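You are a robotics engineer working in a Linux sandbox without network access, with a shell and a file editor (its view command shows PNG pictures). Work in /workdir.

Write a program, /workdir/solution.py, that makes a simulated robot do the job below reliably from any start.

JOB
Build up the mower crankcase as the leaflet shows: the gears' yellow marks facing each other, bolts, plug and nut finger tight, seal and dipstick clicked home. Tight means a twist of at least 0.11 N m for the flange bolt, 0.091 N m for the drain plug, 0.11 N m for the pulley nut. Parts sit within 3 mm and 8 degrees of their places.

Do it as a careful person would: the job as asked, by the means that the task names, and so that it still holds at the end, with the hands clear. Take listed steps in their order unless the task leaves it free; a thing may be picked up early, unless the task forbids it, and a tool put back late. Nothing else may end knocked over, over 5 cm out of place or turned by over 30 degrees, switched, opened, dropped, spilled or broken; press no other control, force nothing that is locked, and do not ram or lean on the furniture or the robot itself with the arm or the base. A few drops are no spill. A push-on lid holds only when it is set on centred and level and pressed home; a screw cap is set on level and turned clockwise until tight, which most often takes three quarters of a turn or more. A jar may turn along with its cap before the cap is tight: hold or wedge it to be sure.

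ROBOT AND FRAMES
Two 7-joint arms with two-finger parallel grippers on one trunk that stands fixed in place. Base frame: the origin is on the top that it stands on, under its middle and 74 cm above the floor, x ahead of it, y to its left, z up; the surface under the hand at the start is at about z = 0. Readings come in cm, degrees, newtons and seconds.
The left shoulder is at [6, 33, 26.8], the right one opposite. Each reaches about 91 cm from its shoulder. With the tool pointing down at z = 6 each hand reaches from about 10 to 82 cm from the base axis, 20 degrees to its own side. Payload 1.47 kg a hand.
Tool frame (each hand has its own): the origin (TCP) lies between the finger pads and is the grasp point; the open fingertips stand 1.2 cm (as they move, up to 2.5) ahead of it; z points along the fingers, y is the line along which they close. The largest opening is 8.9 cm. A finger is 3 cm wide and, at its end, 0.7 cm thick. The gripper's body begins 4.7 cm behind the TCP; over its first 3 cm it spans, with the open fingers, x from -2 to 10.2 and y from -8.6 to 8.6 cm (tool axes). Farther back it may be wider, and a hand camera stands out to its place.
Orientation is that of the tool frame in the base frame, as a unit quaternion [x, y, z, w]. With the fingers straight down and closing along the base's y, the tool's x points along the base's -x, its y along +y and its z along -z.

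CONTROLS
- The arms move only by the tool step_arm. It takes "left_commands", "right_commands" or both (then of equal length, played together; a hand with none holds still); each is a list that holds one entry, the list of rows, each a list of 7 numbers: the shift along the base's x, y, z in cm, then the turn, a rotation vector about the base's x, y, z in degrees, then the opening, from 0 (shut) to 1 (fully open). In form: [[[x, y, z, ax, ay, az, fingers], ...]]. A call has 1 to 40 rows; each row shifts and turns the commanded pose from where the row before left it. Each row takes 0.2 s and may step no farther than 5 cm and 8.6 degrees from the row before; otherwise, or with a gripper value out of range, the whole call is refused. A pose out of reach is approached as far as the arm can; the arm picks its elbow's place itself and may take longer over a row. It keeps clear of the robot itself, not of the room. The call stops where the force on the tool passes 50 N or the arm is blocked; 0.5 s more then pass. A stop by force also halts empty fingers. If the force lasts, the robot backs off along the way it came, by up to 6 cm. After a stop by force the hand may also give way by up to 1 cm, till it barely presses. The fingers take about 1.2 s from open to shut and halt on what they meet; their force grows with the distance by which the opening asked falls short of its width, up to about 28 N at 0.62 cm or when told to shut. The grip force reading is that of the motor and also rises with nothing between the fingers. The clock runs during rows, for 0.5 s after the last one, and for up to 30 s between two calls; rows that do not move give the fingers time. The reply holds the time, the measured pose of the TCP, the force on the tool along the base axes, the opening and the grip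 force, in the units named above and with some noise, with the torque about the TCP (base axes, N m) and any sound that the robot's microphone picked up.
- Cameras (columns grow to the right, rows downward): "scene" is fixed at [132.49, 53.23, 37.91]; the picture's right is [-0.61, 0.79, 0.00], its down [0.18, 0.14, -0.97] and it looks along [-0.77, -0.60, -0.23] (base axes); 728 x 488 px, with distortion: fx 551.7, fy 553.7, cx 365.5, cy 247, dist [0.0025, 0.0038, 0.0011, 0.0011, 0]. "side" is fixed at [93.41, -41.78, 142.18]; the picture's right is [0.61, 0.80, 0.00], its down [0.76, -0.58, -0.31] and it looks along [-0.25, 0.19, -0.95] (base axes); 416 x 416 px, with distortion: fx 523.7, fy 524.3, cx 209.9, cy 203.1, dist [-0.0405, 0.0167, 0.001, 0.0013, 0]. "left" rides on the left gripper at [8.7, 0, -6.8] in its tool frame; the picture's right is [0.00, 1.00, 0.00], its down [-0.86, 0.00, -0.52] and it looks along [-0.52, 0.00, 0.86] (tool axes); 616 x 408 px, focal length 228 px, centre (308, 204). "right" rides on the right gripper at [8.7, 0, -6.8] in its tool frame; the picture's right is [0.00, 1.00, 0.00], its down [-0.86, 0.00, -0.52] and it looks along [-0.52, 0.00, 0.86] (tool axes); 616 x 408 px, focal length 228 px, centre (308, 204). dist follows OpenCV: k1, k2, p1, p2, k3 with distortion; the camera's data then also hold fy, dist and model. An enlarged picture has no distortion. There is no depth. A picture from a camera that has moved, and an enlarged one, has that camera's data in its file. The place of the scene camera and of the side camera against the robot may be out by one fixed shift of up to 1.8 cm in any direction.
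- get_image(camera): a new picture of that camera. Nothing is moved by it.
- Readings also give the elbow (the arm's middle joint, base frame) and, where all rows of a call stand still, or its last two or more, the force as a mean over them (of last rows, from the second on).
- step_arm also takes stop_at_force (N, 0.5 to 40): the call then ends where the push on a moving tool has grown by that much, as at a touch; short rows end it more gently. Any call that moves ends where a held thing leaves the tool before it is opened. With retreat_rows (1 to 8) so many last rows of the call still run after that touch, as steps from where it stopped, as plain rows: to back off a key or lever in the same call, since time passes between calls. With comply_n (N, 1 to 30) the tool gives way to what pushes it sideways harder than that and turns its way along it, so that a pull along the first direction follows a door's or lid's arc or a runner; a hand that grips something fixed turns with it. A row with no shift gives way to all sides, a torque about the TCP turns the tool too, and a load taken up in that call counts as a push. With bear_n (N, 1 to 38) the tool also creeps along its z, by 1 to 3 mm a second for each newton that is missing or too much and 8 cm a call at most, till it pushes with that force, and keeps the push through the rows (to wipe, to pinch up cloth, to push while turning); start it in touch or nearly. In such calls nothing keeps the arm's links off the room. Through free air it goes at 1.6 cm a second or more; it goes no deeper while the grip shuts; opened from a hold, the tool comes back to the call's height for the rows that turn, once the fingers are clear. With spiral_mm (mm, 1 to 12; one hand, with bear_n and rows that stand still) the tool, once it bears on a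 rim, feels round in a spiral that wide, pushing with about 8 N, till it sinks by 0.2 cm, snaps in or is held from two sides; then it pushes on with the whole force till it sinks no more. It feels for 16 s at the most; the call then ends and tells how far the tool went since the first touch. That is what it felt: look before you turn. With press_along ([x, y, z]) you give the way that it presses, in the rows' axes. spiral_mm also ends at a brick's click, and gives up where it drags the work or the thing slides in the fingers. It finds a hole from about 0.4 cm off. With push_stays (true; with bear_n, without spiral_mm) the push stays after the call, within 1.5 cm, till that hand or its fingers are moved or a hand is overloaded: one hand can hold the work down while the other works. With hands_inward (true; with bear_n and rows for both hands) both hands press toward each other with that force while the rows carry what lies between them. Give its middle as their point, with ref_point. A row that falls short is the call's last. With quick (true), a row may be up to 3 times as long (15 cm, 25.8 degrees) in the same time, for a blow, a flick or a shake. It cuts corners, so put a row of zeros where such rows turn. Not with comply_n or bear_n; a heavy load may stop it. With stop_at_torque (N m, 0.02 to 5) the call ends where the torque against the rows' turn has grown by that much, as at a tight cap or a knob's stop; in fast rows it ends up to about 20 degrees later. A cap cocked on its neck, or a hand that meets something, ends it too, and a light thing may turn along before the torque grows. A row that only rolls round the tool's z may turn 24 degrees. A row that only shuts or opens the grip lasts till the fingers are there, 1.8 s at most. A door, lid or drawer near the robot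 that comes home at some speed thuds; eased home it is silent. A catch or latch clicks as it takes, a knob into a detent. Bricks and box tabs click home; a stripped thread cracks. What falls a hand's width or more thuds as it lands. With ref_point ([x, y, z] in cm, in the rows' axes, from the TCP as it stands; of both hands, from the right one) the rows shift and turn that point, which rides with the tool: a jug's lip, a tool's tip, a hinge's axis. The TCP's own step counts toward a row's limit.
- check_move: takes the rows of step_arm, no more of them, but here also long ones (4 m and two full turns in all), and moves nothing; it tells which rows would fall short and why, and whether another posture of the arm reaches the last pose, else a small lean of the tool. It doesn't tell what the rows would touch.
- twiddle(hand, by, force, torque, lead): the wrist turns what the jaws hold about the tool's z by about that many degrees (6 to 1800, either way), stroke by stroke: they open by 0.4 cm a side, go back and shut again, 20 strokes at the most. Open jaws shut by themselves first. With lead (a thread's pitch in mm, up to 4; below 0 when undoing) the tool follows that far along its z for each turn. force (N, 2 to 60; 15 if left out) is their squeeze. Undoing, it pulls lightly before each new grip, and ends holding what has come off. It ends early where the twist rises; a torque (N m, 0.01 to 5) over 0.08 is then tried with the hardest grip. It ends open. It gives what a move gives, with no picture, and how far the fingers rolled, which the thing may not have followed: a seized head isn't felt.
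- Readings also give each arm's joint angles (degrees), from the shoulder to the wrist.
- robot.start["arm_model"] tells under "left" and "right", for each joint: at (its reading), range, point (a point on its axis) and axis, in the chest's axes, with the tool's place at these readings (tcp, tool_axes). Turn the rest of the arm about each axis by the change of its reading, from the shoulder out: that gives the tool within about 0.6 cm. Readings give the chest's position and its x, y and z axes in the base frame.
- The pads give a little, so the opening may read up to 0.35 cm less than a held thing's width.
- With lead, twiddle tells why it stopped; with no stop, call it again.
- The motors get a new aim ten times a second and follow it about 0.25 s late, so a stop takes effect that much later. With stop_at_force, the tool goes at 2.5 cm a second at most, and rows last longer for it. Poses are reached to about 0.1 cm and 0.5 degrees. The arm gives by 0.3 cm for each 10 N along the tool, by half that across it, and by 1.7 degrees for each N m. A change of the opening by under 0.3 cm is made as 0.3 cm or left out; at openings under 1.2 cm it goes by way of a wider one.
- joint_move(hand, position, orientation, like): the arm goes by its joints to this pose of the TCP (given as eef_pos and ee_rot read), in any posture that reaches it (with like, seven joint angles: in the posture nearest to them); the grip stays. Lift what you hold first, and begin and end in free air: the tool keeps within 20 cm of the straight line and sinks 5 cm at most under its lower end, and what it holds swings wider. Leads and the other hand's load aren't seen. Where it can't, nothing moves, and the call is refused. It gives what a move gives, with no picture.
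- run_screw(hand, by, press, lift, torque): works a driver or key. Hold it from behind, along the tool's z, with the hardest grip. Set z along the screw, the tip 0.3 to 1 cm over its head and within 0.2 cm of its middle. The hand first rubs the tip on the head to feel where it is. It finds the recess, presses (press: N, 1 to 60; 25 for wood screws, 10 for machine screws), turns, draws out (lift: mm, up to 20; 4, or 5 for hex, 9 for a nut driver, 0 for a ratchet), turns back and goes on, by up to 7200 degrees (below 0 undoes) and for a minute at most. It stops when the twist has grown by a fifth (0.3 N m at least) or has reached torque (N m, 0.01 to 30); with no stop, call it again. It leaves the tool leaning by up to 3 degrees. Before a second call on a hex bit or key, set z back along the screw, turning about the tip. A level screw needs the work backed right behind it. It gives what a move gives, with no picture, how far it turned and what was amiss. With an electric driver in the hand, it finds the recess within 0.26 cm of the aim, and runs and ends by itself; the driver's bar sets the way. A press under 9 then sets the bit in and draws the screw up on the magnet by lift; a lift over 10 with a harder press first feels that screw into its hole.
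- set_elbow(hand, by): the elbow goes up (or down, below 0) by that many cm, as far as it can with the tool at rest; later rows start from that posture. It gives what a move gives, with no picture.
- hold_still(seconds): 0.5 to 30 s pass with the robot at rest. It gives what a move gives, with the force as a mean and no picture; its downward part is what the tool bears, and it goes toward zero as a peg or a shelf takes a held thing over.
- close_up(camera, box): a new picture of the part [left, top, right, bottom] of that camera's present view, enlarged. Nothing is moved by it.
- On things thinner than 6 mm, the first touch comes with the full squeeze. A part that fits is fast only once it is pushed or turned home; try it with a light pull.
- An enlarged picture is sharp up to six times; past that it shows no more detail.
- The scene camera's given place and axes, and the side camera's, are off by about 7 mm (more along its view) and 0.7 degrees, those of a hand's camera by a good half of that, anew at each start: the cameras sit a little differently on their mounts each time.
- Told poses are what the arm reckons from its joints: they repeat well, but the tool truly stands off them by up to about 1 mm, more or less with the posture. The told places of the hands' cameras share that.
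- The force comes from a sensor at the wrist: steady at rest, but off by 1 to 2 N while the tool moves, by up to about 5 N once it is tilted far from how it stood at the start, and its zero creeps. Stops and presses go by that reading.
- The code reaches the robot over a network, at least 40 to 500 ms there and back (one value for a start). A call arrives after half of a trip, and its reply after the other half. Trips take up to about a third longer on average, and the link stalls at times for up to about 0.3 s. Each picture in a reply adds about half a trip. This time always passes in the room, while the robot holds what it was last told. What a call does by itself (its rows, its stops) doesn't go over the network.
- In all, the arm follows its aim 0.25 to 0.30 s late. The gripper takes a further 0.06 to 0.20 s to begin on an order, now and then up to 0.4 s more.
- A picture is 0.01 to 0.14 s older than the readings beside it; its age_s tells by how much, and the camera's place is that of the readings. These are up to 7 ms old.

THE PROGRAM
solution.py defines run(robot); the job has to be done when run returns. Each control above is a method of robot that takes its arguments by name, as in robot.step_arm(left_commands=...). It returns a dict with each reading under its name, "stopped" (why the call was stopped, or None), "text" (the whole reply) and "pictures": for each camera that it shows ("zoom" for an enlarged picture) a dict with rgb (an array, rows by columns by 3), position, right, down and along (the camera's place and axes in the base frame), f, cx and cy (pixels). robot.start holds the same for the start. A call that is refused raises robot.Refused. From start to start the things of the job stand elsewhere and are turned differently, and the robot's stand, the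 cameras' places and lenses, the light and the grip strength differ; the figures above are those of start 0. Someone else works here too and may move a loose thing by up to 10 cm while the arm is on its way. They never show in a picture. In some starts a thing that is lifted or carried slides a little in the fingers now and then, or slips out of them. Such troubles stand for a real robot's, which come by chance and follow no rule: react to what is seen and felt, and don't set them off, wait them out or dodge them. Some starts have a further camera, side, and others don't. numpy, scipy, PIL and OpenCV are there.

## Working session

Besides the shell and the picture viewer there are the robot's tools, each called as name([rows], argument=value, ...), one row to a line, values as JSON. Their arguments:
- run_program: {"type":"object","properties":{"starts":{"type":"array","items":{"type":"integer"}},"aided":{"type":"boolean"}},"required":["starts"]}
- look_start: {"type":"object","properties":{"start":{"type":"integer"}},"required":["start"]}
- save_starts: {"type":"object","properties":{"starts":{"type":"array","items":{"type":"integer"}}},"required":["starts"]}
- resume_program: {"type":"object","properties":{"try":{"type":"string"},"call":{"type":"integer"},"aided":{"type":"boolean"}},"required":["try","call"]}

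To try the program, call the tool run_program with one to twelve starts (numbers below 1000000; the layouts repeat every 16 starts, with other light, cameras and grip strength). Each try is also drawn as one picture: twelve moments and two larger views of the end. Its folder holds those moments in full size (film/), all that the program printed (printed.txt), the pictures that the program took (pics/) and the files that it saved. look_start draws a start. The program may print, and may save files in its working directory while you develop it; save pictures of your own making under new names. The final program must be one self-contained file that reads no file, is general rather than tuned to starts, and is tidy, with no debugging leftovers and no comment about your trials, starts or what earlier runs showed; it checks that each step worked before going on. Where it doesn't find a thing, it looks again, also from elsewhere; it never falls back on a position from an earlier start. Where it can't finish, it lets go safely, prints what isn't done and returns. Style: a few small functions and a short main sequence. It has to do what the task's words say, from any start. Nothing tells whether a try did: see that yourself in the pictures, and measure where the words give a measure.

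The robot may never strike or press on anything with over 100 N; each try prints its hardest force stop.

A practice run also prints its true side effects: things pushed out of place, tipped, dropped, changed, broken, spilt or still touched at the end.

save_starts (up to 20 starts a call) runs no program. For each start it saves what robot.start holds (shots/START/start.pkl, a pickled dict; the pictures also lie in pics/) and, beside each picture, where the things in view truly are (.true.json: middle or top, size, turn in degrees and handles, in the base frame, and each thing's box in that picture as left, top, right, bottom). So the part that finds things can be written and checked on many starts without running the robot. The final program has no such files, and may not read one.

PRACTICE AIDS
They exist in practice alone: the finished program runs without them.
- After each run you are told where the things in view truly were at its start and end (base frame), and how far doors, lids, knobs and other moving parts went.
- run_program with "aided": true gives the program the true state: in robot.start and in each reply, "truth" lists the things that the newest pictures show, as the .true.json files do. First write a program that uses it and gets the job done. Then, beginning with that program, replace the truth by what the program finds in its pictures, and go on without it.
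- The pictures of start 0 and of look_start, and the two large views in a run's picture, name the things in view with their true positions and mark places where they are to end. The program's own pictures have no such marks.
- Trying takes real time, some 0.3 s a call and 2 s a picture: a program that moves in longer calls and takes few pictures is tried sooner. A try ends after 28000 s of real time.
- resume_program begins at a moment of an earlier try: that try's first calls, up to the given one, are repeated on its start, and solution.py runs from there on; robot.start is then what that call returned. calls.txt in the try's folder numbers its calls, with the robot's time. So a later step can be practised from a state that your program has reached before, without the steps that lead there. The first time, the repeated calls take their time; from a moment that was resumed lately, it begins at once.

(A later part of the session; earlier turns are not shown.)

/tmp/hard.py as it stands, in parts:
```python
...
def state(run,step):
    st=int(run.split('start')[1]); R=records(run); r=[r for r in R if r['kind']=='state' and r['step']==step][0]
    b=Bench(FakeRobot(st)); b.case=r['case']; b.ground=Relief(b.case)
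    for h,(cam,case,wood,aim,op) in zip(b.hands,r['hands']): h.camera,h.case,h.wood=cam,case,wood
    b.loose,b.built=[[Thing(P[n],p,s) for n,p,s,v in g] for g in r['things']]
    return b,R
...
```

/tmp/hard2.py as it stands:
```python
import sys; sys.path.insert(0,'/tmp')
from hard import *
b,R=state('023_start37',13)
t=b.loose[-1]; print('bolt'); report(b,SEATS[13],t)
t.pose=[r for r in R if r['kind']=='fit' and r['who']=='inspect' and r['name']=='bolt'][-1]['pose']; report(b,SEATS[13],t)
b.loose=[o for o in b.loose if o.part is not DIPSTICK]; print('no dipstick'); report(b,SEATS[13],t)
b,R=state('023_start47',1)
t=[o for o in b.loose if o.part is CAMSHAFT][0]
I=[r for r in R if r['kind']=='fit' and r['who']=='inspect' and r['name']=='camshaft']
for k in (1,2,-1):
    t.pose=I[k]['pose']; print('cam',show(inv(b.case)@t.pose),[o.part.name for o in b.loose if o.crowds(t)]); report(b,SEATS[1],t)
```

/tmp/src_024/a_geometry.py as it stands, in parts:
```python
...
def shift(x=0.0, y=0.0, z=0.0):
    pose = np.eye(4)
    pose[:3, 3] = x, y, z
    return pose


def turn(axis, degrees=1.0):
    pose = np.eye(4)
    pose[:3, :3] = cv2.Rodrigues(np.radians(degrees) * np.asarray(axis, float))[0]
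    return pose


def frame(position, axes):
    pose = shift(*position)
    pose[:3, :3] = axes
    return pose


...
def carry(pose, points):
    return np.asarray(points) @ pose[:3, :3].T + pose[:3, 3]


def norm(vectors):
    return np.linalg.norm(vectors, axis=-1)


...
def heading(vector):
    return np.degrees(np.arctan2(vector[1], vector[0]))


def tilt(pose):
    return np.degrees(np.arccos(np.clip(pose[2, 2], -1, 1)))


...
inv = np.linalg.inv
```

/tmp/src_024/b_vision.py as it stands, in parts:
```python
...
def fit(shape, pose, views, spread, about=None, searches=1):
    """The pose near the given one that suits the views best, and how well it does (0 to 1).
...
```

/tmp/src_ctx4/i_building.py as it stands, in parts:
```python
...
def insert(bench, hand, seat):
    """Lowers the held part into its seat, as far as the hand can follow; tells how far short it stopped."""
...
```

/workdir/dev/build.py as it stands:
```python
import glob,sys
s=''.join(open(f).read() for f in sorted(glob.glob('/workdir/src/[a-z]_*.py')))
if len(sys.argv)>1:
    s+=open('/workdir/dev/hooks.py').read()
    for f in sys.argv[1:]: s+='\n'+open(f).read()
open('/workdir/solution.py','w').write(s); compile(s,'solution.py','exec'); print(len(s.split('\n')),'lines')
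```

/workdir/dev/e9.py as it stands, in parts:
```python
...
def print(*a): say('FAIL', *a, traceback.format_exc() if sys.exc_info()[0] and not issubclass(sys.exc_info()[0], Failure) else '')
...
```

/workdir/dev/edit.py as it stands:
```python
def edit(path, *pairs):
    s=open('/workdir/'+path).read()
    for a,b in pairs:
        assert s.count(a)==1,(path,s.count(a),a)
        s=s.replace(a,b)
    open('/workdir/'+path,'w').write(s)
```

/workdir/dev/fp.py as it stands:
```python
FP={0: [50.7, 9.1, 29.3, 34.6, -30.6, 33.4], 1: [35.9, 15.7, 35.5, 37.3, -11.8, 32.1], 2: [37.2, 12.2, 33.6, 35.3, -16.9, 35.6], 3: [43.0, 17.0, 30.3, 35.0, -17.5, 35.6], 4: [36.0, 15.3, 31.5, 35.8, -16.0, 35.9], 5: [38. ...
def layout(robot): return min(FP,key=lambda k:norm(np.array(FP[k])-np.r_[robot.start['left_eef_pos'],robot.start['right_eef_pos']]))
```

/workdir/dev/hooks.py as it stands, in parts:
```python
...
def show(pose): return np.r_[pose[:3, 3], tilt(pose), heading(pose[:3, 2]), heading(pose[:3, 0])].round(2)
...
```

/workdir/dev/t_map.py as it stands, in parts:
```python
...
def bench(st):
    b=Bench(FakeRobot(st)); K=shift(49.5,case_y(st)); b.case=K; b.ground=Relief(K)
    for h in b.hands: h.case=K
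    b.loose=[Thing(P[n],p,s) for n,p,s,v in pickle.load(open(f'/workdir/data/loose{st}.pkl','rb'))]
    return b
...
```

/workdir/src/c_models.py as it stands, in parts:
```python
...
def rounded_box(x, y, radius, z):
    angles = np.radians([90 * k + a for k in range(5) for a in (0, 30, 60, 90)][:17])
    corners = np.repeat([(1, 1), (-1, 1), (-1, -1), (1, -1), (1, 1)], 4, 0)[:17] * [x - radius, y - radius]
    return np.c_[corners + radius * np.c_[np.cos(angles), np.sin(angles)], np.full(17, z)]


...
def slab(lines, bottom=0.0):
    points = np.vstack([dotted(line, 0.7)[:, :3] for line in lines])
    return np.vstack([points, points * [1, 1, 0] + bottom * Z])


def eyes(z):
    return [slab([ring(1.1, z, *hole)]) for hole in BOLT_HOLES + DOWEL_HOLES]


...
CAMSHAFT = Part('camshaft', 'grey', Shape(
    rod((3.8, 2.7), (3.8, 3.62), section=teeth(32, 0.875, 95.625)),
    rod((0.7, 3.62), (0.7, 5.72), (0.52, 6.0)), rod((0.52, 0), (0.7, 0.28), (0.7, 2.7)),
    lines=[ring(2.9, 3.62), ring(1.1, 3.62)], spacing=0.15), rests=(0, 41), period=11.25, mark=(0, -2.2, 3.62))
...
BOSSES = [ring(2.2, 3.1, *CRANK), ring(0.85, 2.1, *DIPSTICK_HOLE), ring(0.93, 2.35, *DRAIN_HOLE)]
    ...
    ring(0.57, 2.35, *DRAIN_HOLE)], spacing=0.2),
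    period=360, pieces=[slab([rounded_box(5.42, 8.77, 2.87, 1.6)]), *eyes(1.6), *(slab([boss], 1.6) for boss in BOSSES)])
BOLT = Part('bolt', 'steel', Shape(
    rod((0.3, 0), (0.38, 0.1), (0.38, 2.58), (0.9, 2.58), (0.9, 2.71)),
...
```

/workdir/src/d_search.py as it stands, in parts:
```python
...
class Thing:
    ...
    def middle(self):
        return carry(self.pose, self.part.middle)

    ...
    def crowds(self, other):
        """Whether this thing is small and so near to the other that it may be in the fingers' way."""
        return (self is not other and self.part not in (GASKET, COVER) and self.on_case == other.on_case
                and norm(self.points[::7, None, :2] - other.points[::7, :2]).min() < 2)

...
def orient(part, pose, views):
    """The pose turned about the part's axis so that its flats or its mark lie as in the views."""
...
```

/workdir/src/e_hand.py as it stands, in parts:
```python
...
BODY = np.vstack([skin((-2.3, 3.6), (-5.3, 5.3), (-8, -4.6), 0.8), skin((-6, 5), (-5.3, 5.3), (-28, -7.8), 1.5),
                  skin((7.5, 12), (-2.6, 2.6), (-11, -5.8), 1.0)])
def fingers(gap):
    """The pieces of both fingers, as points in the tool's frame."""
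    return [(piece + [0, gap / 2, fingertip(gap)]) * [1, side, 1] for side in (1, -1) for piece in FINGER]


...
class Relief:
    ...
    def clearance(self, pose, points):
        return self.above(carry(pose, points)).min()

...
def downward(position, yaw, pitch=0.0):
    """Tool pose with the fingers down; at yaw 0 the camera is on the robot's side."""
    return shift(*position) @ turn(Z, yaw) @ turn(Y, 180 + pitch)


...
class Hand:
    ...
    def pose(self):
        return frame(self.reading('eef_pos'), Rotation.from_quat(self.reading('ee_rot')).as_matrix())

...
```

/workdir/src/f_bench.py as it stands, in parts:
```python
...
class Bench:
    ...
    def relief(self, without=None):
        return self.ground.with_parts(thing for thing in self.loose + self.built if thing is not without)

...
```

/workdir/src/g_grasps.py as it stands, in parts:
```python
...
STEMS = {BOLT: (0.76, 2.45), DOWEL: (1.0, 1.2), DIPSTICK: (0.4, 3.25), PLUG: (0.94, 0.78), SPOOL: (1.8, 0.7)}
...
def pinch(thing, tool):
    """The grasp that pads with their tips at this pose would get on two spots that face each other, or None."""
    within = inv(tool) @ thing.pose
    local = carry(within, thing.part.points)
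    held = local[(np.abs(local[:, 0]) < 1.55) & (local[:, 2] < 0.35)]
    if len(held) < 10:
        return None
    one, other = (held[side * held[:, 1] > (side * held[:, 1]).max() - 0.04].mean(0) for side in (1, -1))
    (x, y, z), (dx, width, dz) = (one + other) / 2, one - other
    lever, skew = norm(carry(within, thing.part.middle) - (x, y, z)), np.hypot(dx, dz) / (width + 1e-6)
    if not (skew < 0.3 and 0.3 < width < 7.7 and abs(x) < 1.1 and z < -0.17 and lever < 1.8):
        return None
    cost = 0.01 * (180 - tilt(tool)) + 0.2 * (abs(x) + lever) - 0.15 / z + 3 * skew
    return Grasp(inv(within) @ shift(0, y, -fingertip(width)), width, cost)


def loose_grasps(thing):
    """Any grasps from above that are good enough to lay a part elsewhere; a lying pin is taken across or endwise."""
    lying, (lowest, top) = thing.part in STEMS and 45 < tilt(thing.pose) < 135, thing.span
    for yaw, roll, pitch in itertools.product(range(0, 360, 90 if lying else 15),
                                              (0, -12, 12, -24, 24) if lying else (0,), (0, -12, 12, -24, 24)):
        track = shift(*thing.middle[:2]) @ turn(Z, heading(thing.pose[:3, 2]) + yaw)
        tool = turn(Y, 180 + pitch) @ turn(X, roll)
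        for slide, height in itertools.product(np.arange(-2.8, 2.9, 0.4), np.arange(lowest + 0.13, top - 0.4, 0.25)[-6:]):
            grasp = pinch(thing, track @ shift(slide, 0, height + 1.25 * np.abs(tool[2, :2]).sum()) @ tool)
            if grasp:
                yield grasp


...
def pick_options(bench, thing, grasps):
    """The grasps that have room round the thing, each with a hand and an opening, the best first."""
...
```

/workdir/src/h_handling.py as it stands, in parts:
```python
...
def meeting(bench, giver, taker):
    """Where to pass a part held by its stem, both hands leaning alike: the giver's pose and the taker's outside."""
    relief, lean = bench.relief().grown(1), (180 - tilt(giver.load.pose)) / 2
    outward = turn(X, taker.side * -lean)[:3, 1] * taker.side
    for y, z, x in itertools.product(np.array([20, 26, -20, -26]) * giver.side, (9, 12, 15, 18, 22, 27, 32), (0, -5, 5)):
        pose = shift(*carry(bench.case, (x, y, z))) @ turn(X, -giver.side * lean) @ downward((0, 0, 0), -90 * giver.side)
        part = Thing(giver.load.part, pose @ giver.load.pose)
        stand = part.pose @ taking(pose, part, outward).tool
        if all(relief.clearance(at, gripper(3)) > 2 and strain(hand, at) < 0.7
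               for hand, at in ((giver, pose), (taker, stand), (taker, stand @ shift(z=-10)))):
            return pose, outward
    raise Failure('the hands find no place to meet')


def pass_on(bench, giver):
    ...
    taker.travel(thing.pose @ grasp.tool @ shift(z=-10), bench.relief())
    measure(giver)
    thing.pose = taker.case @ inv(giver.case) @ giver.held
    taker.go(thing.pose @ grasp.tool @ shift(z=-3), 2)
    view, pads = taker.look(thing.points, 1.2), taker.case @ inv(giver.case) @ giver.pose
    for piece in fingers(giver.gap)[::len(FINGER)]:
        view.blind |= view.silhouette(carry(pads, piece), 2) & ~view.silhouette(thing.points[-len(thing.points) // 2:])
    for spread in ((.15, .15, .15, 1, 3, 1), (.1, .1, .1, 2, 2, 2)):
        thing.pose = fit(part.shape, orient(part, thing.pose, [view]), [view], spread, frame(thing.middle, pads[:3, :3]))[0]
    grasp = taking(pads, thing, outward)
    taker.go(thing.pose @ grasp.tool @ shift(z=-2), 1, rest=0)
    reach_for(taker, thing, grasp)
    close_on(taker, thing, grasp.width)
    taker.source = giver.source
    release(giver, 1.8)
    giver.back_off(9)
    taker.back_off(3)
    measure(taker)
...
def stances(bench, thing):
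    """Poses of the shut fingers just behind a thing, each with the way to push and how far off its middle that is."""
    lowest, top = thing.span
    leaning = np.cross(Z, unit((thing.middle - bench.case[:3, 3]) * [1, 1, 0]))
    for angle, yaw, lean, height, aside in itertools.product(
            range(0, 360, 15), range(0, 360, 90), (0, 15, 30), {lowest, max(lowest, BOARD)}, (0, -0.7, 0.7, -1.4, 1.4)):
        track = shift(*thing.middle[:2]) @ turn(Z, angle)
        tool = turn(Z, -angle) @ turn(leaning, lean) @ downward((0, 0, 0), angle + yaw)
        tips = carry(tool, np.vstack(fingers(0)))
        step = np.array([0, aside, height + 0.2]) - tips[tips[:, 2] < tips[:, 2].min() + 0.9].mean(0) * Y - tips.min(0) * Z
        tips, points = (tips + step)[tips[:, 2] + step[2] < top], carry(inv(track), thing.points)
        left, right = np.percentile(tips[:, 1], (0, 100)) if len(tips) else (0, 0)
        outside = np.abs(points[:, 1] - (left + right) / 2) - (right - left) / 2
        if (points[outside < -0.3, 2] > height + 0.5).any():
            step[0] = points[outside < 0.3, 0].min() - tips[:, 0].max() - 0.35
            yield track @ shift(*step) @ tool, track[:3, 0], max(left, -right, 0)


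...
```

View /tmp/m.png

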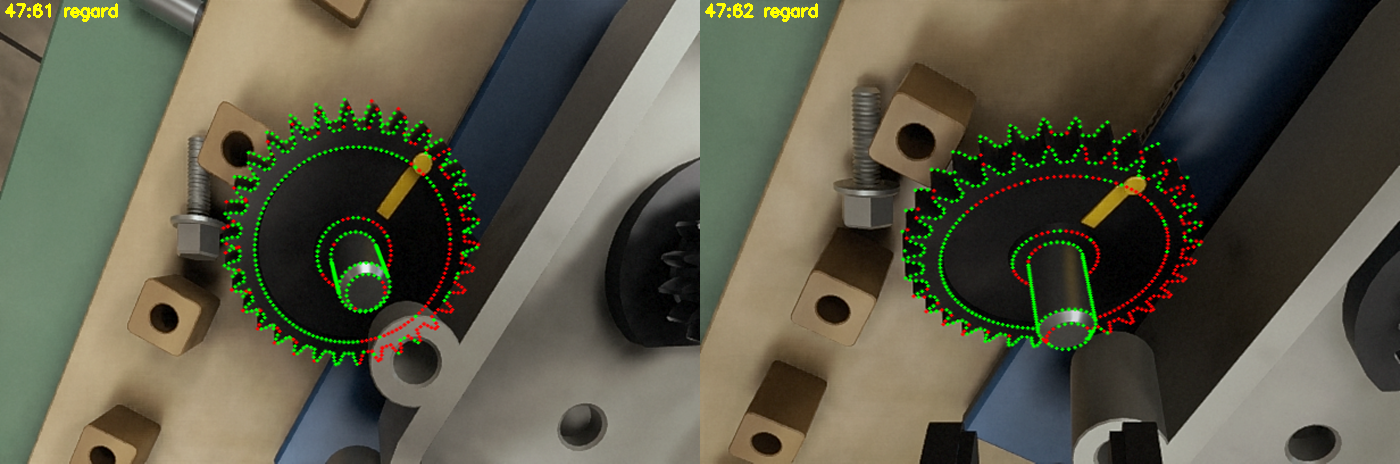

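```bash
cd /workdir; cat > /tmp/hard3.py <<'EOF'
import sys; sys.path.insert(0,'/tmp')
from hard import *
b,R=state('023_start47',1)
t=[o for o in b.loose if o.part is CAMSHAFT][0]
b.loose=[o for o in b.loose if not (o.vague and o.crowds(t))]
I=[r for r in R if r['kind']=='fit' and r['who']=='inspect' and r['name']=='camshaft']
def LG(thing,pitches,rolls):
    lowest, top = thing.span
    for yaw, roll, pitch in itertools.product(range(0, 360, 15),rolls,pitches):
        track = shift(*thing.middle[:2]) @ turn(Z, heading(thing.pose[:3, 2]) + yaw)
        tool = turn(Y, 180 + pitch) @ turn(X, roll)
        for slide, height in itertools.product(np.arange(-2.8, 2.9, 0.4), np.arange(lowest + 0.13, top - 0.4, 0.25)[-6:]):
            grasp = pinch(thing, track @ shift(slide, 0, height + 1.25 * np.abs(tool[2, :2]).sum()) @ tool)
            if grasp: yield grasp
t.pose=I[3]['pose']; rel=b.relief(t)
for pit,rol in (((0,-12,12,-24,24),(0,)),((-36,36),(0,)),((0,-12,12,-24,24,-36,36),(-12,12,-24,24))):
    G=list(LG(t,pit,rol)); f=[g for g in G if rel.clearance(t.pose@g.tool,np.vstack(fingers(g.width+.5)+fingers(g.width)))>.05]
    a=[g for g in f if rel.clearance(t.pose@g.tool,BODY)>.05]
    o=pick_options(b,t,G); print(len(G),len(f),len(a),len(o),[round(g.width,1) for g in G[::len(G)//10+1]])
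    for x in o[:3]: print('   ',round(x[0],2),x[1].name,show(inv(b.case)@t.pose@x[2].tool),x[2].width)
EOF
python3 /tmp/hard3.py
```

```text
0 0 0 0 []
0 0 0 0 []
0 0 0 0 []
```

```bash
cd /workdir; python3 - <<'EOF'
import sys; sys.path.insert(0,'dev')
from edit import edit
edit('src/g_grasps.py',("lever, skew = norm(carry(within, thing.part.middle) - (x, y, z)), np.hypot(dx, dz) / (width + 1e-6)",
"lever, skew = norm((thing.middle - carry(tool, (x, y, z)))[:2]), np.hypot(dx, dz) / (width + 1e-6)"))
EOF
python3 /tmp/hard3.py; python3 /tmp/hard2.py
```

```text
890 32 26 47 [np.float64(1.4), np.float64(4.8), np.float64(5.0), np.float64(5.3), np.float64(5.1), np.float64(1.4), np.float64(4.8), np.float64(5.2), np.float64(5.2), np.float64(5.1)]
    1.77 left [  8.657   2.627   8.179 180.    107.05  -39.803] 1.3658199294533457
    1.87 right [  8.657   2.627   8.179 180.    107.05  -39.803] 1.3658199294533457
    1.96 left [  8.658   2.627   8.429 180.    107.05  -39.803] 1.364598879491413
174 0 0 0 [np.float64(1.4), np.float64(1.4), np.float64(5.0), np.float64(5.1), np.float64(5.2), np.float64(1.4), np.float64(4.8), np.float64(5.1), np.float64(5.3), np.float64(5.1)]
2370 54 36 61 [np.float64(4.8), np.float64(5.4), np.float64(1.4), np.float64(4.8), np.float64(1.4), np.float64(4.7), np.float64(5.4), np.float64(1.4), np.float64(5.4), np.float64(5.4)]
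    1.69 right [  9.593   1.175   7.377 168.     95.197   5.197] 5.3168623745693555
    1.87 right [  9.624   0.83    7.274 156.     95.197   5.197] 5.317017126181139
    1.88 right [  9.158   0.824   7.358 168.     80.197  -9.803] 5.223252859401368
bolt
    4.45 lay_aside dipstick left [  62.382   12.099    3.298  180.      87.075 -100.533] 5.817142492253449
    6.71 shove bolt left (array([  59.821,    5.267,    4.027,  150.   , -140.541,   11.749]), array([-0.3,  1.3])) 
   cpu 4.3
    4.55 lay_aside dipstick left [  62.455   12.493    3.298  180.    -103.486   79.467] 5.816848091261197
   cpu 4.4
no dipstick
    2.26 hand_over bolt left [ 60.046  10.229   4.164 168.429 163.987 105.473] 0.76
   cpu 0.4
cam [ 10.398   1.457   1.125  35.853 144.19   -1.048] ['bolt', 'bolt']
    2.73 lay_aside camshaft right [ 60.412  -8.947   6.401 180.    157.756 -35.829] 6.581381457412823
   cpu 2.3
cam [  9.569   1.877   1.222  23.32  140.179  -4.237] ['bolt', 'bolt']
    3.26 lay_aside camshaft left [ 58.162  -7.373   8.142 180.    115.22  -39.84 ] 1.3659193008240431
   cpu 1.7
cam [  9.554   1.865   1.257  23.237 139.754  -4.298] ['bolt', 'bolt']
    3.28 lay_aside camshaft left [ 58.155  -7.381   8.178 180.     95.226 -40.265] 1.3653817392652083
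   cpu 1.6
```

```bash
cd /workdir; python3 dev/build.py dev/fp.py dev/e9.py; for p in "6 9" "5 12"; do for s in $p; do (MOCK=mock$s timeout 250 python3 dev/mock.py $s L > /tmp/mock$s.txt 2>&1 &) ; done; sleep 5; while pgrep -f dev/mock.py >/dev/null; do sleep 2; done; done; for s in 6 9 5 12; do echo == $s; cat /tmp/mock$s.txt; grep -E "FAIL|SHOVE |LAY" runs/mock$s/out.txt | cut -c1-200; done; awk 'length>120{print FILENAME": "FNR": "length}' src/*.py
```

```text
2096 lines
== 6
bad [] last 19
 LAY DOWN bolt
 LAY DOWN bolt
 LAY DOWN nut
FAIL cpu 48.514649346 robot s 2247.80000000001 
== 9
bad [] last 19
 LAY DOWN bolt
 LAY DOWN bolt
FAIL cpu 48.406199136 robot s 2172.800000000012 
== 5
bad [] last 19
 SHOVE bolt [ 59.95   0.92   1.28  77.77 -29.97  28.91] tool [  65.17    0.51    3.63  180.   -150.     30.  ] by [-2.47 -1.43]
 LAY DOWN bolt
 LAY DOWN bolt
 LAY DOWN dipstick
 SHOVE bolt [ 59.2    9.37   1.39  78.16 -66.48  -7.82] tool [  59.71    4.31    4.05  150.   -143.51   12.04] by [-1.38  5.17]
FAIL cpu 63.75153271200001 robot s 2288.8000000000116 
== 12
bad [] last 19
 LAY DOWN bolt
 LAY DOWN bolt
 LAY DOWN bolt
 LAY DOWN drain plug
 LAY DOWN nut
FAIL cpu 55.755221514 robot s 2408.600000000011 
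src/c_models.py: 113: 121
src/g_grasps.py: 72: 122
src/h_handling.py: 79: 121
src/h_handling.py: 80: 121
src/h_handling.py: 107: 124
src/h_handling.py: 165: 123
```

```bash
cd /workdir; python3 - <<'EOF'
import sys; sys.path.insert(0,'dev')
from edit import edit
edit('src/c_models.py',("""    period=360, pieces=[slab([rounded_box(5.42, 8.77, 2.87, 1.6)]), *eyes(1.6), *(slab([boss], 1.6) for boss in BOSSES)])
""","""    pieces=[slab([rounded_box(5.42, 8.77, 2.87, 1.6)]), *eyes(1.6), *(slab([boss], 1.6) for boss in BOSSES)],
    period=360)
"""))
edit('src/g_grasps.py',("""    lying, (lowest, top) = thing.part in STEMS and 45 < tilt(thing.pose) < 135, thing.span
""","""    lying, (lowest, top) = thing.part in STEMS and 45 < tilt(thing.pose) < 135, thing.span
    heights = np.arange(lowest + 0.13, top - 0.4, 0.25)[-6:]
"""),("np.arange(-2.8, 2.9, 0.4), np.arange(lowest + 0.13, top - 0.4, 0.25)[-6:]):","np.arange(-2.8, 2.9, 0.4), heights):"))
edit('src/h_handling.py',("""    for y, z, x in itertools.product(np.array([20, 26, -20, -26]) * giver.side, (9, 12, 15, 18, 22, 27, 32), (0, -5, 5)):
        pose = shift(*carry(bench.case, (x, y, z))) @ turn(X, -giver.side * lean) @ downward((0, 0, 0), -90 * giver.side)
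""","""    leaning = turn(X, -giver.side * lean) @ downward((0, 0, 0), -90 * giver.side)
    for y, z, x in itertools.product((20, 26, -20, -26), (9, 12, 15, 18, 22, 27, 32), (0, -5, 5)):
        pose = shift(*carry(bench.case, (x, y * giver.side, z))) @ leaning
"""),
("""        thing.pose = fit(part.shape, orient(part, thing.pose, [view]), [view], spread, frame(thing.middle, pads[:3, :3]))[0]
""","""        about = frame(thing.middle, pads[:3, :3])
        thing.pose = fit(part.shape, orient(part, thing.pose, [view]), [view], spread, about)[0]
"""),
("""        step = np.array([0, aside, height + 0.2]) - tips[tips[:, 2] < tips[:, 2].min() + 0.9].mean(0) * Y - tips.min(0) * Z
""","""        bottom = tips[:, 2].min()
        step = np.array([0, aside - tips[tips[:, 2] < bottom + 0.9, 1].mean(), height + 0.2 - bottom])
"""))
EOF
awk 'length>120{print FILENAME": "FNR": "length}' src/*.py; python3 dev/build.py dev/fp.py dev/e9.py; python3 dev/mock.py 5 L;  grep -E "FAIL|SHOVE |LAY" runs/mock/out.txt | cut -c1-200
```

```text
2101 lines
bad [] last 19
 SHOVE bolt [ 59.95   0.92   1.28  77.77 -29.97  28.91] tool [  65.17    0.51    3.63  180.   -150.     30.  ] by [-2.47 -1.43]
 LAY DOWN bolt
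 LAY DOWN bolt
 LAY DOWN dipstick
 SHOVE bolt [ 59.2    9.37   1.39  78.16 -66.48  -7.82] tool [  59.71    4.31    4.05  150.   -143.51   12.04] by [-1.38  5.17]
FAIL cpu 59.913973783 robot s 2288.8000000000116 
```

run_program(starts=[38,39,41,43])

```text
start 38: the program ran to its end; ended at 2880 s after 1263 calls; force stops 0; side effects: none; picture: runs/024_start38/film.png
truly, at the start (base frame, cm): crank gear middle [62.0, -24.5, 1.9], turned 90.0 degrees; camshaft middle [59.0, -15.0, 4.2], turned 90.0 degrees; governor gear middle [64.4, -4.2, 1.7], turned 8.0 degrees; governor spool middle [51.1, -14.2, 1.9], turned 149.0 degrees; thrust washer middle [54.5, -6.5, 2.0], turned 90.0 degrees; crank bearing middle [54.0, -23.5, 1.6], turned 90.0 degrees; dowel pin middle [66.3, -24.2, 1.2], turned -5.0 degrees; dowel pin middle [66.5, -9.3, 1.2], turned -100.0 degrees; case gasket middle [41.5, -17.5, 2.1], turned 90.0 degrees; sump cover middle [36.7, 46.5, 2.5], turned -79.0 degrees; drive pulley middle [59.0, 31.7, 2.0], turned 30.0 degrees; pulley washer middle [54.5, 43.0, 2.1], turned 90.0 degrees; flange bolt middle [49.1, 26.6, 1.7], turned -63.0 degrees; flange bolt middle [60.3, 19.3, 1.7], turned -137.0 degrees; flange bolt middle [64.4, 15.1, 1.7], turned -107.0 degrees; flange bolt middle [67.4, 25.7, 0.9], turned -3.0 degrees
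truly, at the end (base frame, cm): crank gear middle [49.6, 8.1, 8.5], turned 89.0 degrees; camshaft middle [49.6, 13.5, 7.9], turned 90.0 degrees; governor gear middle [49.5, 4.5, 8.3], turned -90.0 degrees; governor spool middle [49.5, 4.5, 9.9], turned 57.0 degrees; thrust washer middle [49.6, 8.1, 9.5], turned 121.0 degrees; crank bearing middle [49.6, 8.1, 10.2], turned 151.0 degrees; dowel pin middle [43.5, 6.0, 9.8], turned 27.0 degrees; dowel pin middle [55.6, 14.0, 9.7], turned -76.0 degrees; case gasket middle [49.5, 10.0, 9.6], turned 90.0 degrees; sump cover middle [49.5, 10.0, 11.2], turned 90.0 degrees; drive pulley middle [49.5, 8.1, 14.5], turned 90.0 degrees; pulley washer middle [49.5, 8.2, 15.6], turned 60.0 degrees; flange bolt middle [54.6, 18.4, 10.6], turned -2.0 degrees; flange bolt middle [44.4, 18.4, 10.6], turned 16.0 degrees; flange bolt middle [44.4, 1.5, 10.6], turned -22.0 degrees; flange bolt middle [54.6, 1.5, 10.6], turned -41.0 degrees
bad [] last 19

start 39: the program ran to its end; ended at 3264 s after 1250 calls; force stops 0; side effects: none; picture: runs/024_start39/film.png
truly, at the start (base frame, cm): crank gear middle [63.1, -29.7, 1.9], turned -166.0 degrees; camshaft middle [59.0, -15.0, 4.2], turned 90.0 degrees; governor gear middle [61.1, -4.5, 1.7], turned 15.0 degrees; governor spool middle [52.5, -13.8, 1.9], turned -15.0 degrees; thrust washer middle [54.5, -6.5, 2.0], turned 90.0 degrees; crank bearing middle [63.3, -23.0, 1.6], turned -21.0 degrees; dowel pin middle [66.1, 28.5, 1.2], turned -82.0 degrees; dowel pin middle [65.2, 0.2, 2.2], turned -138.0 degrees; case gasket middle [41.5, -17.5, 2.1], turned 90.0 degrees; sump cover middle [35.6, 42.3, 2.6], turned 6.0 degrees; drive pulley middle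 [55.3, 35.0, 2.0], turned 90.0 degrees; pulley washer middle [54.5, 43.0, 2.1], turned 90.0 degrees; flange bolt middle [62.9, 15.7, 1.7], turned -45.0 degrees; flange bolt middle [63.8, 6.6, 2.1], turned -2.0 degrees; flange bolt middle [51.7, 26.2, 1.7], turned 131.0 degrees; flange bolt middle [62.3, 28.5, 3.1], turned 90.0 degrees
truly, at the end (base frame, cm): crank gear middle [49.5, 8.2, 8.5], turned 88.0 degrees; camshaft middle [49.6, 13.6, 7.9], turned 90.0 degrees; governor gear middle [49.5, 4.5, 8.3], turned -22.0 degrees; governor spool middle [49.5, 4.5, 9.9], turned -44.0 degrees; thrust washer middle [49.6, 8.1, 9.5], turned 122.0 degrees; crank bearing middle [49.6, 8.1, 10.2], turned 40.0 degrees; dowel pin middle [43.5, 6.0, 9.8], turned -79.0 degrees; dowel pin middle [55.6, 13.9, 9.9], turned -150.0 degrees; case gasket middle [49.5, 10.0, 9.6], turned 90.0 degrees; sump cover middle [49.5, 10.0, 11.2], turned 90.0 degrees; drive pulley middle [49.5, 8.2, 14.5], turned 90.0 degrees; pulley washer middle [49.5, 8.2, 15.6], turned 61.0 degrees; flange bolt middle [44.4, 18.4, 10.6], turned -40.0 degrees; flange bolt middle [54.6, 1.5, 10.6], turned 19.0 degrees; flange bolt middle [54.6, 18.4, 10.6], turned -5.0 degrees; flange bolt middle [44.4, 1.5, 10.6], turned -76.0 degrees
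bad [] last 19

start 41: the program ran to its end; ended at 5288 s after 2925 calls; force stops 0; side effects: none; picture: runs/024_start41/film.png
truly, at the start (base frame, cm): crank gear middle [62.0, -44.5, 1.9], turned 90.0 degrees; camshaft middle [59.0, -35.0, 4.2], turned 90.0 degrees; governor gear middle [61.4, -23.1, 1.7], turned 15.0 degrees; governor spool middle [60.9, -49.2, 1.9], turned 145.0 degrees; thrust washer middle [54.5, -26.5, 2.0], turned 90.0 degrees; crank bearing middle [54.1, -49.9, 1.6], turned 104.0 degrees; dowel pin middle [65.1, -37.7, 2.2], turned 34.0 degrees; dowel pin middle [66.4, -8.8, 1.2], turned -40.0 degrees; case gasket middle [41.5, -37.5, 2.1], turned 90.0 degrees; sump cover middle [41.5, 17.4, 2.5], turned 90.0 degrees; drive pulley middle [44.8, 32.6, 1.6], turned 116.0 degrees; pulley washer middle [54.5, 23.0, 2.1], turned 90.0 degrees; flange bolt middle [50.0, 5.4, 1.7], turned 52.0 degrees; flange bolt middle [62.0, -10.6, 1.7], turned 124.0 degrees; flange bolt middle [60.3, 1.8, 1.7], turned 35.0 degrees; flange bolt middle [67.6, -2.8, 0.7], turned 59.0 degrees
truly, at the end (base frame, cm): crank gear middle [49.6, -11.8, 8.5], turned 88.0 degrees; camshaft middle [49.5, -6.4, 7.9], turned 90.0 degrees; governor gear middle [49.5, -15.5, 8.3], turned -161.0 degrees; governor spool middle [49.5, -15.5, 9.9], turned 91.0 degrees; thrust washer middle [49.6, -11.8, 9.5], turned 149.0 degrees; crank bearing middle [52.2, 13.7, 3.0], turned 180.0 degrees; dowel pin middle [55.6, -6.0, 9.8], turned 57.0 degrees; dowel pin middle [43.5, -14.0, 9.8], turned -7.0 degrees; case gasket middle [49.5, -10.0, 9.6], turned 90.0 degrees; sump cover middle [49.5, -10.0, 11.2], turned 90.0 degrees; drive pulley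 middle [49.6, -11.8, 14.5], turned 88.0 degrees; pulley washer middle [49.6, -11.8, 15.6], turned 60.0 degrees; flange bolt middle [54.6, -1.5, 10.6], turned -9.0 degrees; flange bolt middle [54.6, -18.4, 10.6], turned 15.0 degrees; flange bolt middle [44.4, -18.4, 10.6], turned -5.0 degrees; flange bolt middle [44.4, -1.5, 10.6], turned 16.0 degrees
bad [5] last 19

start 43: the program ran to its end; ended at 2457 s after 1155 calls; force stops 0; side effects: none; picture: runs/024_start43/film.png
truly, at the start (base frame, cm): crank gear middle [63.5, -37.7, 1.9], turned -174.0 degrees; camshaft middle [63.9, -25.8, 4.0], turned 120.0 degrees; governor gear middle [63.3, -13.4, 1.7], turned -100.0 degrees; governor spool middle [46.1, -13.9, 1.9], turned 128.0 degrees; thrust washer middle [54.5, -16.5, 2.0], turned 90.0 degrees; crank bearing middle [54.2, -39.0, 1.6], turned -114.0 degrees; dowel pin middle [62.3, -9.0, 2.2], turned 90.0 degrees; dowel pin middle [66.7, 0.3, 0.5], turned -88.0 degrees; case gasket middle [41.5, -27.5, 2.1], turned 90.0 degrees; sump cover middle [41.5, 27.3, 2.6], turned 90.0 degrees; drive pulley middle [54.3, 24.2, 2.0], turned -126.0 degrees; pulley washer middle [54.5, 33.0, 2.1], turned 90.0 degrees; flange bolt middle [58.7, 17.7, 1.7], turned 135.0 degrees; flange bolt middle [60.7, -2.3, 1.7], turned 163.0 degrees; flange bolt middle [43.5, 13.9, 1.7], turned -131.0 degrees; flange bolt middle [62.3, 18.5, 3.1], turned 90.0 degrees
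truly, at the end (base frame, cm): crank gear middle [49.5, -1.9, 8.5], turned 88.0 degrees; camshaft middle [49.6, 3.6, 7.9], turned 90.0 degrees; governor gear middle [49.5, -5.5, 8.3], turned 90.0 degrees; governor spool middle [49.5, -5.5, 9.9], turned 127.0 degrees; thrust washer middle [49.5, -1.9, 9.5], turned 149.0 degrees; crank bearing middle [49.6, -1.9, 10.2], turned -54.0 degrees; dowel pin middle [43.4, -4.0, 9.7], turned 83.0 degrees; dowel pin middle [55.6, 4.0, 9.7], turned 120.0 degrees; case gasket middle [49.5, 0.0, 9.6], turned 90.0 degrees; sump cover middle [49.5, 0.0, 11.2], turned 90.0 degrees; drive pulley middle [49.5, -1.8, 14.5], turned 90.0 degrees; pulley washer middle [49.5, -1.9, 15.6], turned 60.0 degrees; flange bolt middle [54.6, 8.4, 10.6], turned -12.0 degrees; flange bolt middle [54.6, -8.5, 10.6], turned 14.0 degrees; flange bolt middle [44.4, 8.5, 10.6], turned 55.0 degrees; flange bolt middle [44.4, -8.4, 10.6], turned -109.0 degrees
bad [] last 19
```

```bash
cd /workdir; for s in 38 39 41 43; do echo "=== $s"; grep -E "^STEP|^FAIL|GAVE|^END|SHOVE |LAY DOWN|REGRIP|PRESS " runs/024_start$s/out.txt | sed 's/ call [0-9]* t / /' | cut -c1-110 | tr '\n' '|' | cut -c1-3800; echo; done
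```

```text
=== 38
STEP 0 crank gear 95.4|STEP 1 camshaft 202.6|STEP 2 governor gear 281.1|STEP 3 governor spool 379.5|STEP 4 thrust washer 448.3|STEP 5 bearing 523.7| PRESS (40,)|STEP 6 dowel 641.2|STEP 7 dowel 735.8|STEP 8 gasket 816.1|STEP 9 cover 896.2|STEP 10 bolt 953.5| LAY DOWN bolt|STEP 11 bolt 1245.2|FAIL the fingers closed to 0.00 cm on the bolt; trying again | LAY DOWN bolt|STEP 12 bolt 1556.6|STEP 13 bolt 1835.1| LAY DOWN bolt|STEP 14 seal 2172.7| PRESS (40, 40)|STEP 15 dipstick 2256.4| PRESS (40, 40)|STEP 16 drain plug 2378.3|STEP 17 pulley 2510.2|STEP 18 pulley washer 2568.6|STEP 19 nut 2618.7| LAY DOWN nut|END t 2880.1 wall 7909.142460346222 cpu 193.90204023|

=== 39
STEP 0 crank gear 111.5|STEP 1 camshaft 223.8|STEP 2 governor gear 316.3|STEP 3 governor spool 417.3|STEP 4 thrust washer 499.5|STEP 5 bearing 581.8| PRESS (40,)| PRESS (40,)|STEP 6 dowel 739.8|STEP 7 dowel 836.9| REGRIP| REGRIP|STEP 8 gasket 1073.7|STEP 9 cover 1168.1|STEP 10 bolt 1234.3| SHOVE bolt [  64.46   16.5     1.32   78.19 -151.93 -168.35] tool [ 66.52  14.94   3.6  180.   180.    -0.  ]| SHOVE bolt [  63.86   16.02    1.29   76.93 -163.23  -87.16] tool [ 65.47  14.8    3.57 180.    90.   -90.  ]| SHOVE bolt [  62.24   16.16    1.37   78.58 -147.77  -74.33] tool [ 63.95  14.33   3.63 180.   165.   -15.  ]| LAY DOWN bolt|FAIL the bolt lies badly; trying again |STEP 11 bolt 1632.6|STEP 12 bolt 1828.9| LAY DOWN bolt|STEP 13 bolt 2196.1| LAY DOWN bolt|STEP 14 seal 2527.4| PRESS (40, 40)|STEP 15 dipstick 2624.9| PRESS (40, 40)|STEP 16 drain plug 2772.7|STEP 17 pulley 2917.2|STEP 18 pulley washer 2980.5|STEP 19 nut 3041.3|END t 3263.7 wall 8400.91975903511 cpu 231.453499978|

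=== 41
STEP 0 crank gear 85.3|STEP 1 camshaft 172.2|STEP 2 governor gear 237.4|STEP 3 governor spool 310.2|FAIL the fingers closed to 0.00 cm on the governor spool; trying again |STEP 4 thrust washer 434.5|STEP 5 bearing 485.4|FAIL the bearing slipped out of the fingers; trying again |FAIL the bearing is nowhere to be seen; trying again |FAIL the bearing is nowhere to be seen; trying again |FAIL the bearing is nowhere to be seen; trying again |FAIL the bearing is nowhere to be seen; trying again |FAIL the fingers have no room at the bearing; trying again | LAY DOWN bearing|FAIL the bearing is nowhere to be seen; trying again |FAIL the bearing is nowhere to be seen; trying again |FAIL the bearing is nowhere to be seen; trying again |FAIL the bearing is nowhere to be seen; trying again |FAIL the bearing is nowhere to be seen; trying again |FAIL the bearing is nowhere to be seen; trying again |FAIL the bearing is nowhere to be seen; trying again |FAIL the bearing is nowhere to be seen; trying again |GAVE UP the bearing could not be built in|STEP 6 dowel 3026.2|STEP 7 dowel 3170.3| REGRIP| REGRIP|STEP 8 gasket 3339.2|STEP 9 cover 3403.0|STEP 10 bolt 3481.1|STEP 11 bolt 3718.2| LAY DOWN bolt|STEP 12 bolt 3983.7| LAY DOWN bolt|STEP 13 bolt 4234.7|STEP 14 seal 4606.6| PRESS (40, 40)|STEP 15 dipstick 4686.9| LAY DOWN dipstick| PRESS (40, 40)|STEP 16 drain plug 4848.6|STEP 17 pulley 4966.8|STEP 18 pulley washer 5024.7|STEP 19 nut 5090.9|END t 5287.9 wall 10570.331208467484 cpu 802.4221892|

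=== 43
STEP 0 crank gear 81.7|STEP 1 camshaft 172.5|STEP 2 governor gear 247.2|STEP 3 governor spool 340.2|STEP 4 thrust washer 392.6|STEP 5 bearing 444.3| PRESS (40,)|STEP 6 dowel 535.6|STEP 7 dowel 613.6|STEP 8 gasket 712.2|STEP 9 cover 783.9|STEP 10 bolt 833.0|STEP 11 bolt 1083.4|STEP 12 bolt 1272.4| LAY DOWN bolt|STEP 13 bolt 1527.3| LAY DOWN bolt|STEP 14 seal 1781.4| PRESS (40, 40)|STEP 15 dipstick 1876.3| LAY DOWN dipstick| PRESS (40, 40)|STEP 16 drain plug 2009.1|STEP 17 pulley 2139.2|STEP 18 pulley washer 2199.1|STEP 19 nut 2248.7|END t 2457.3 wall 7928.4564843177795 cpu 162.243801847|
```

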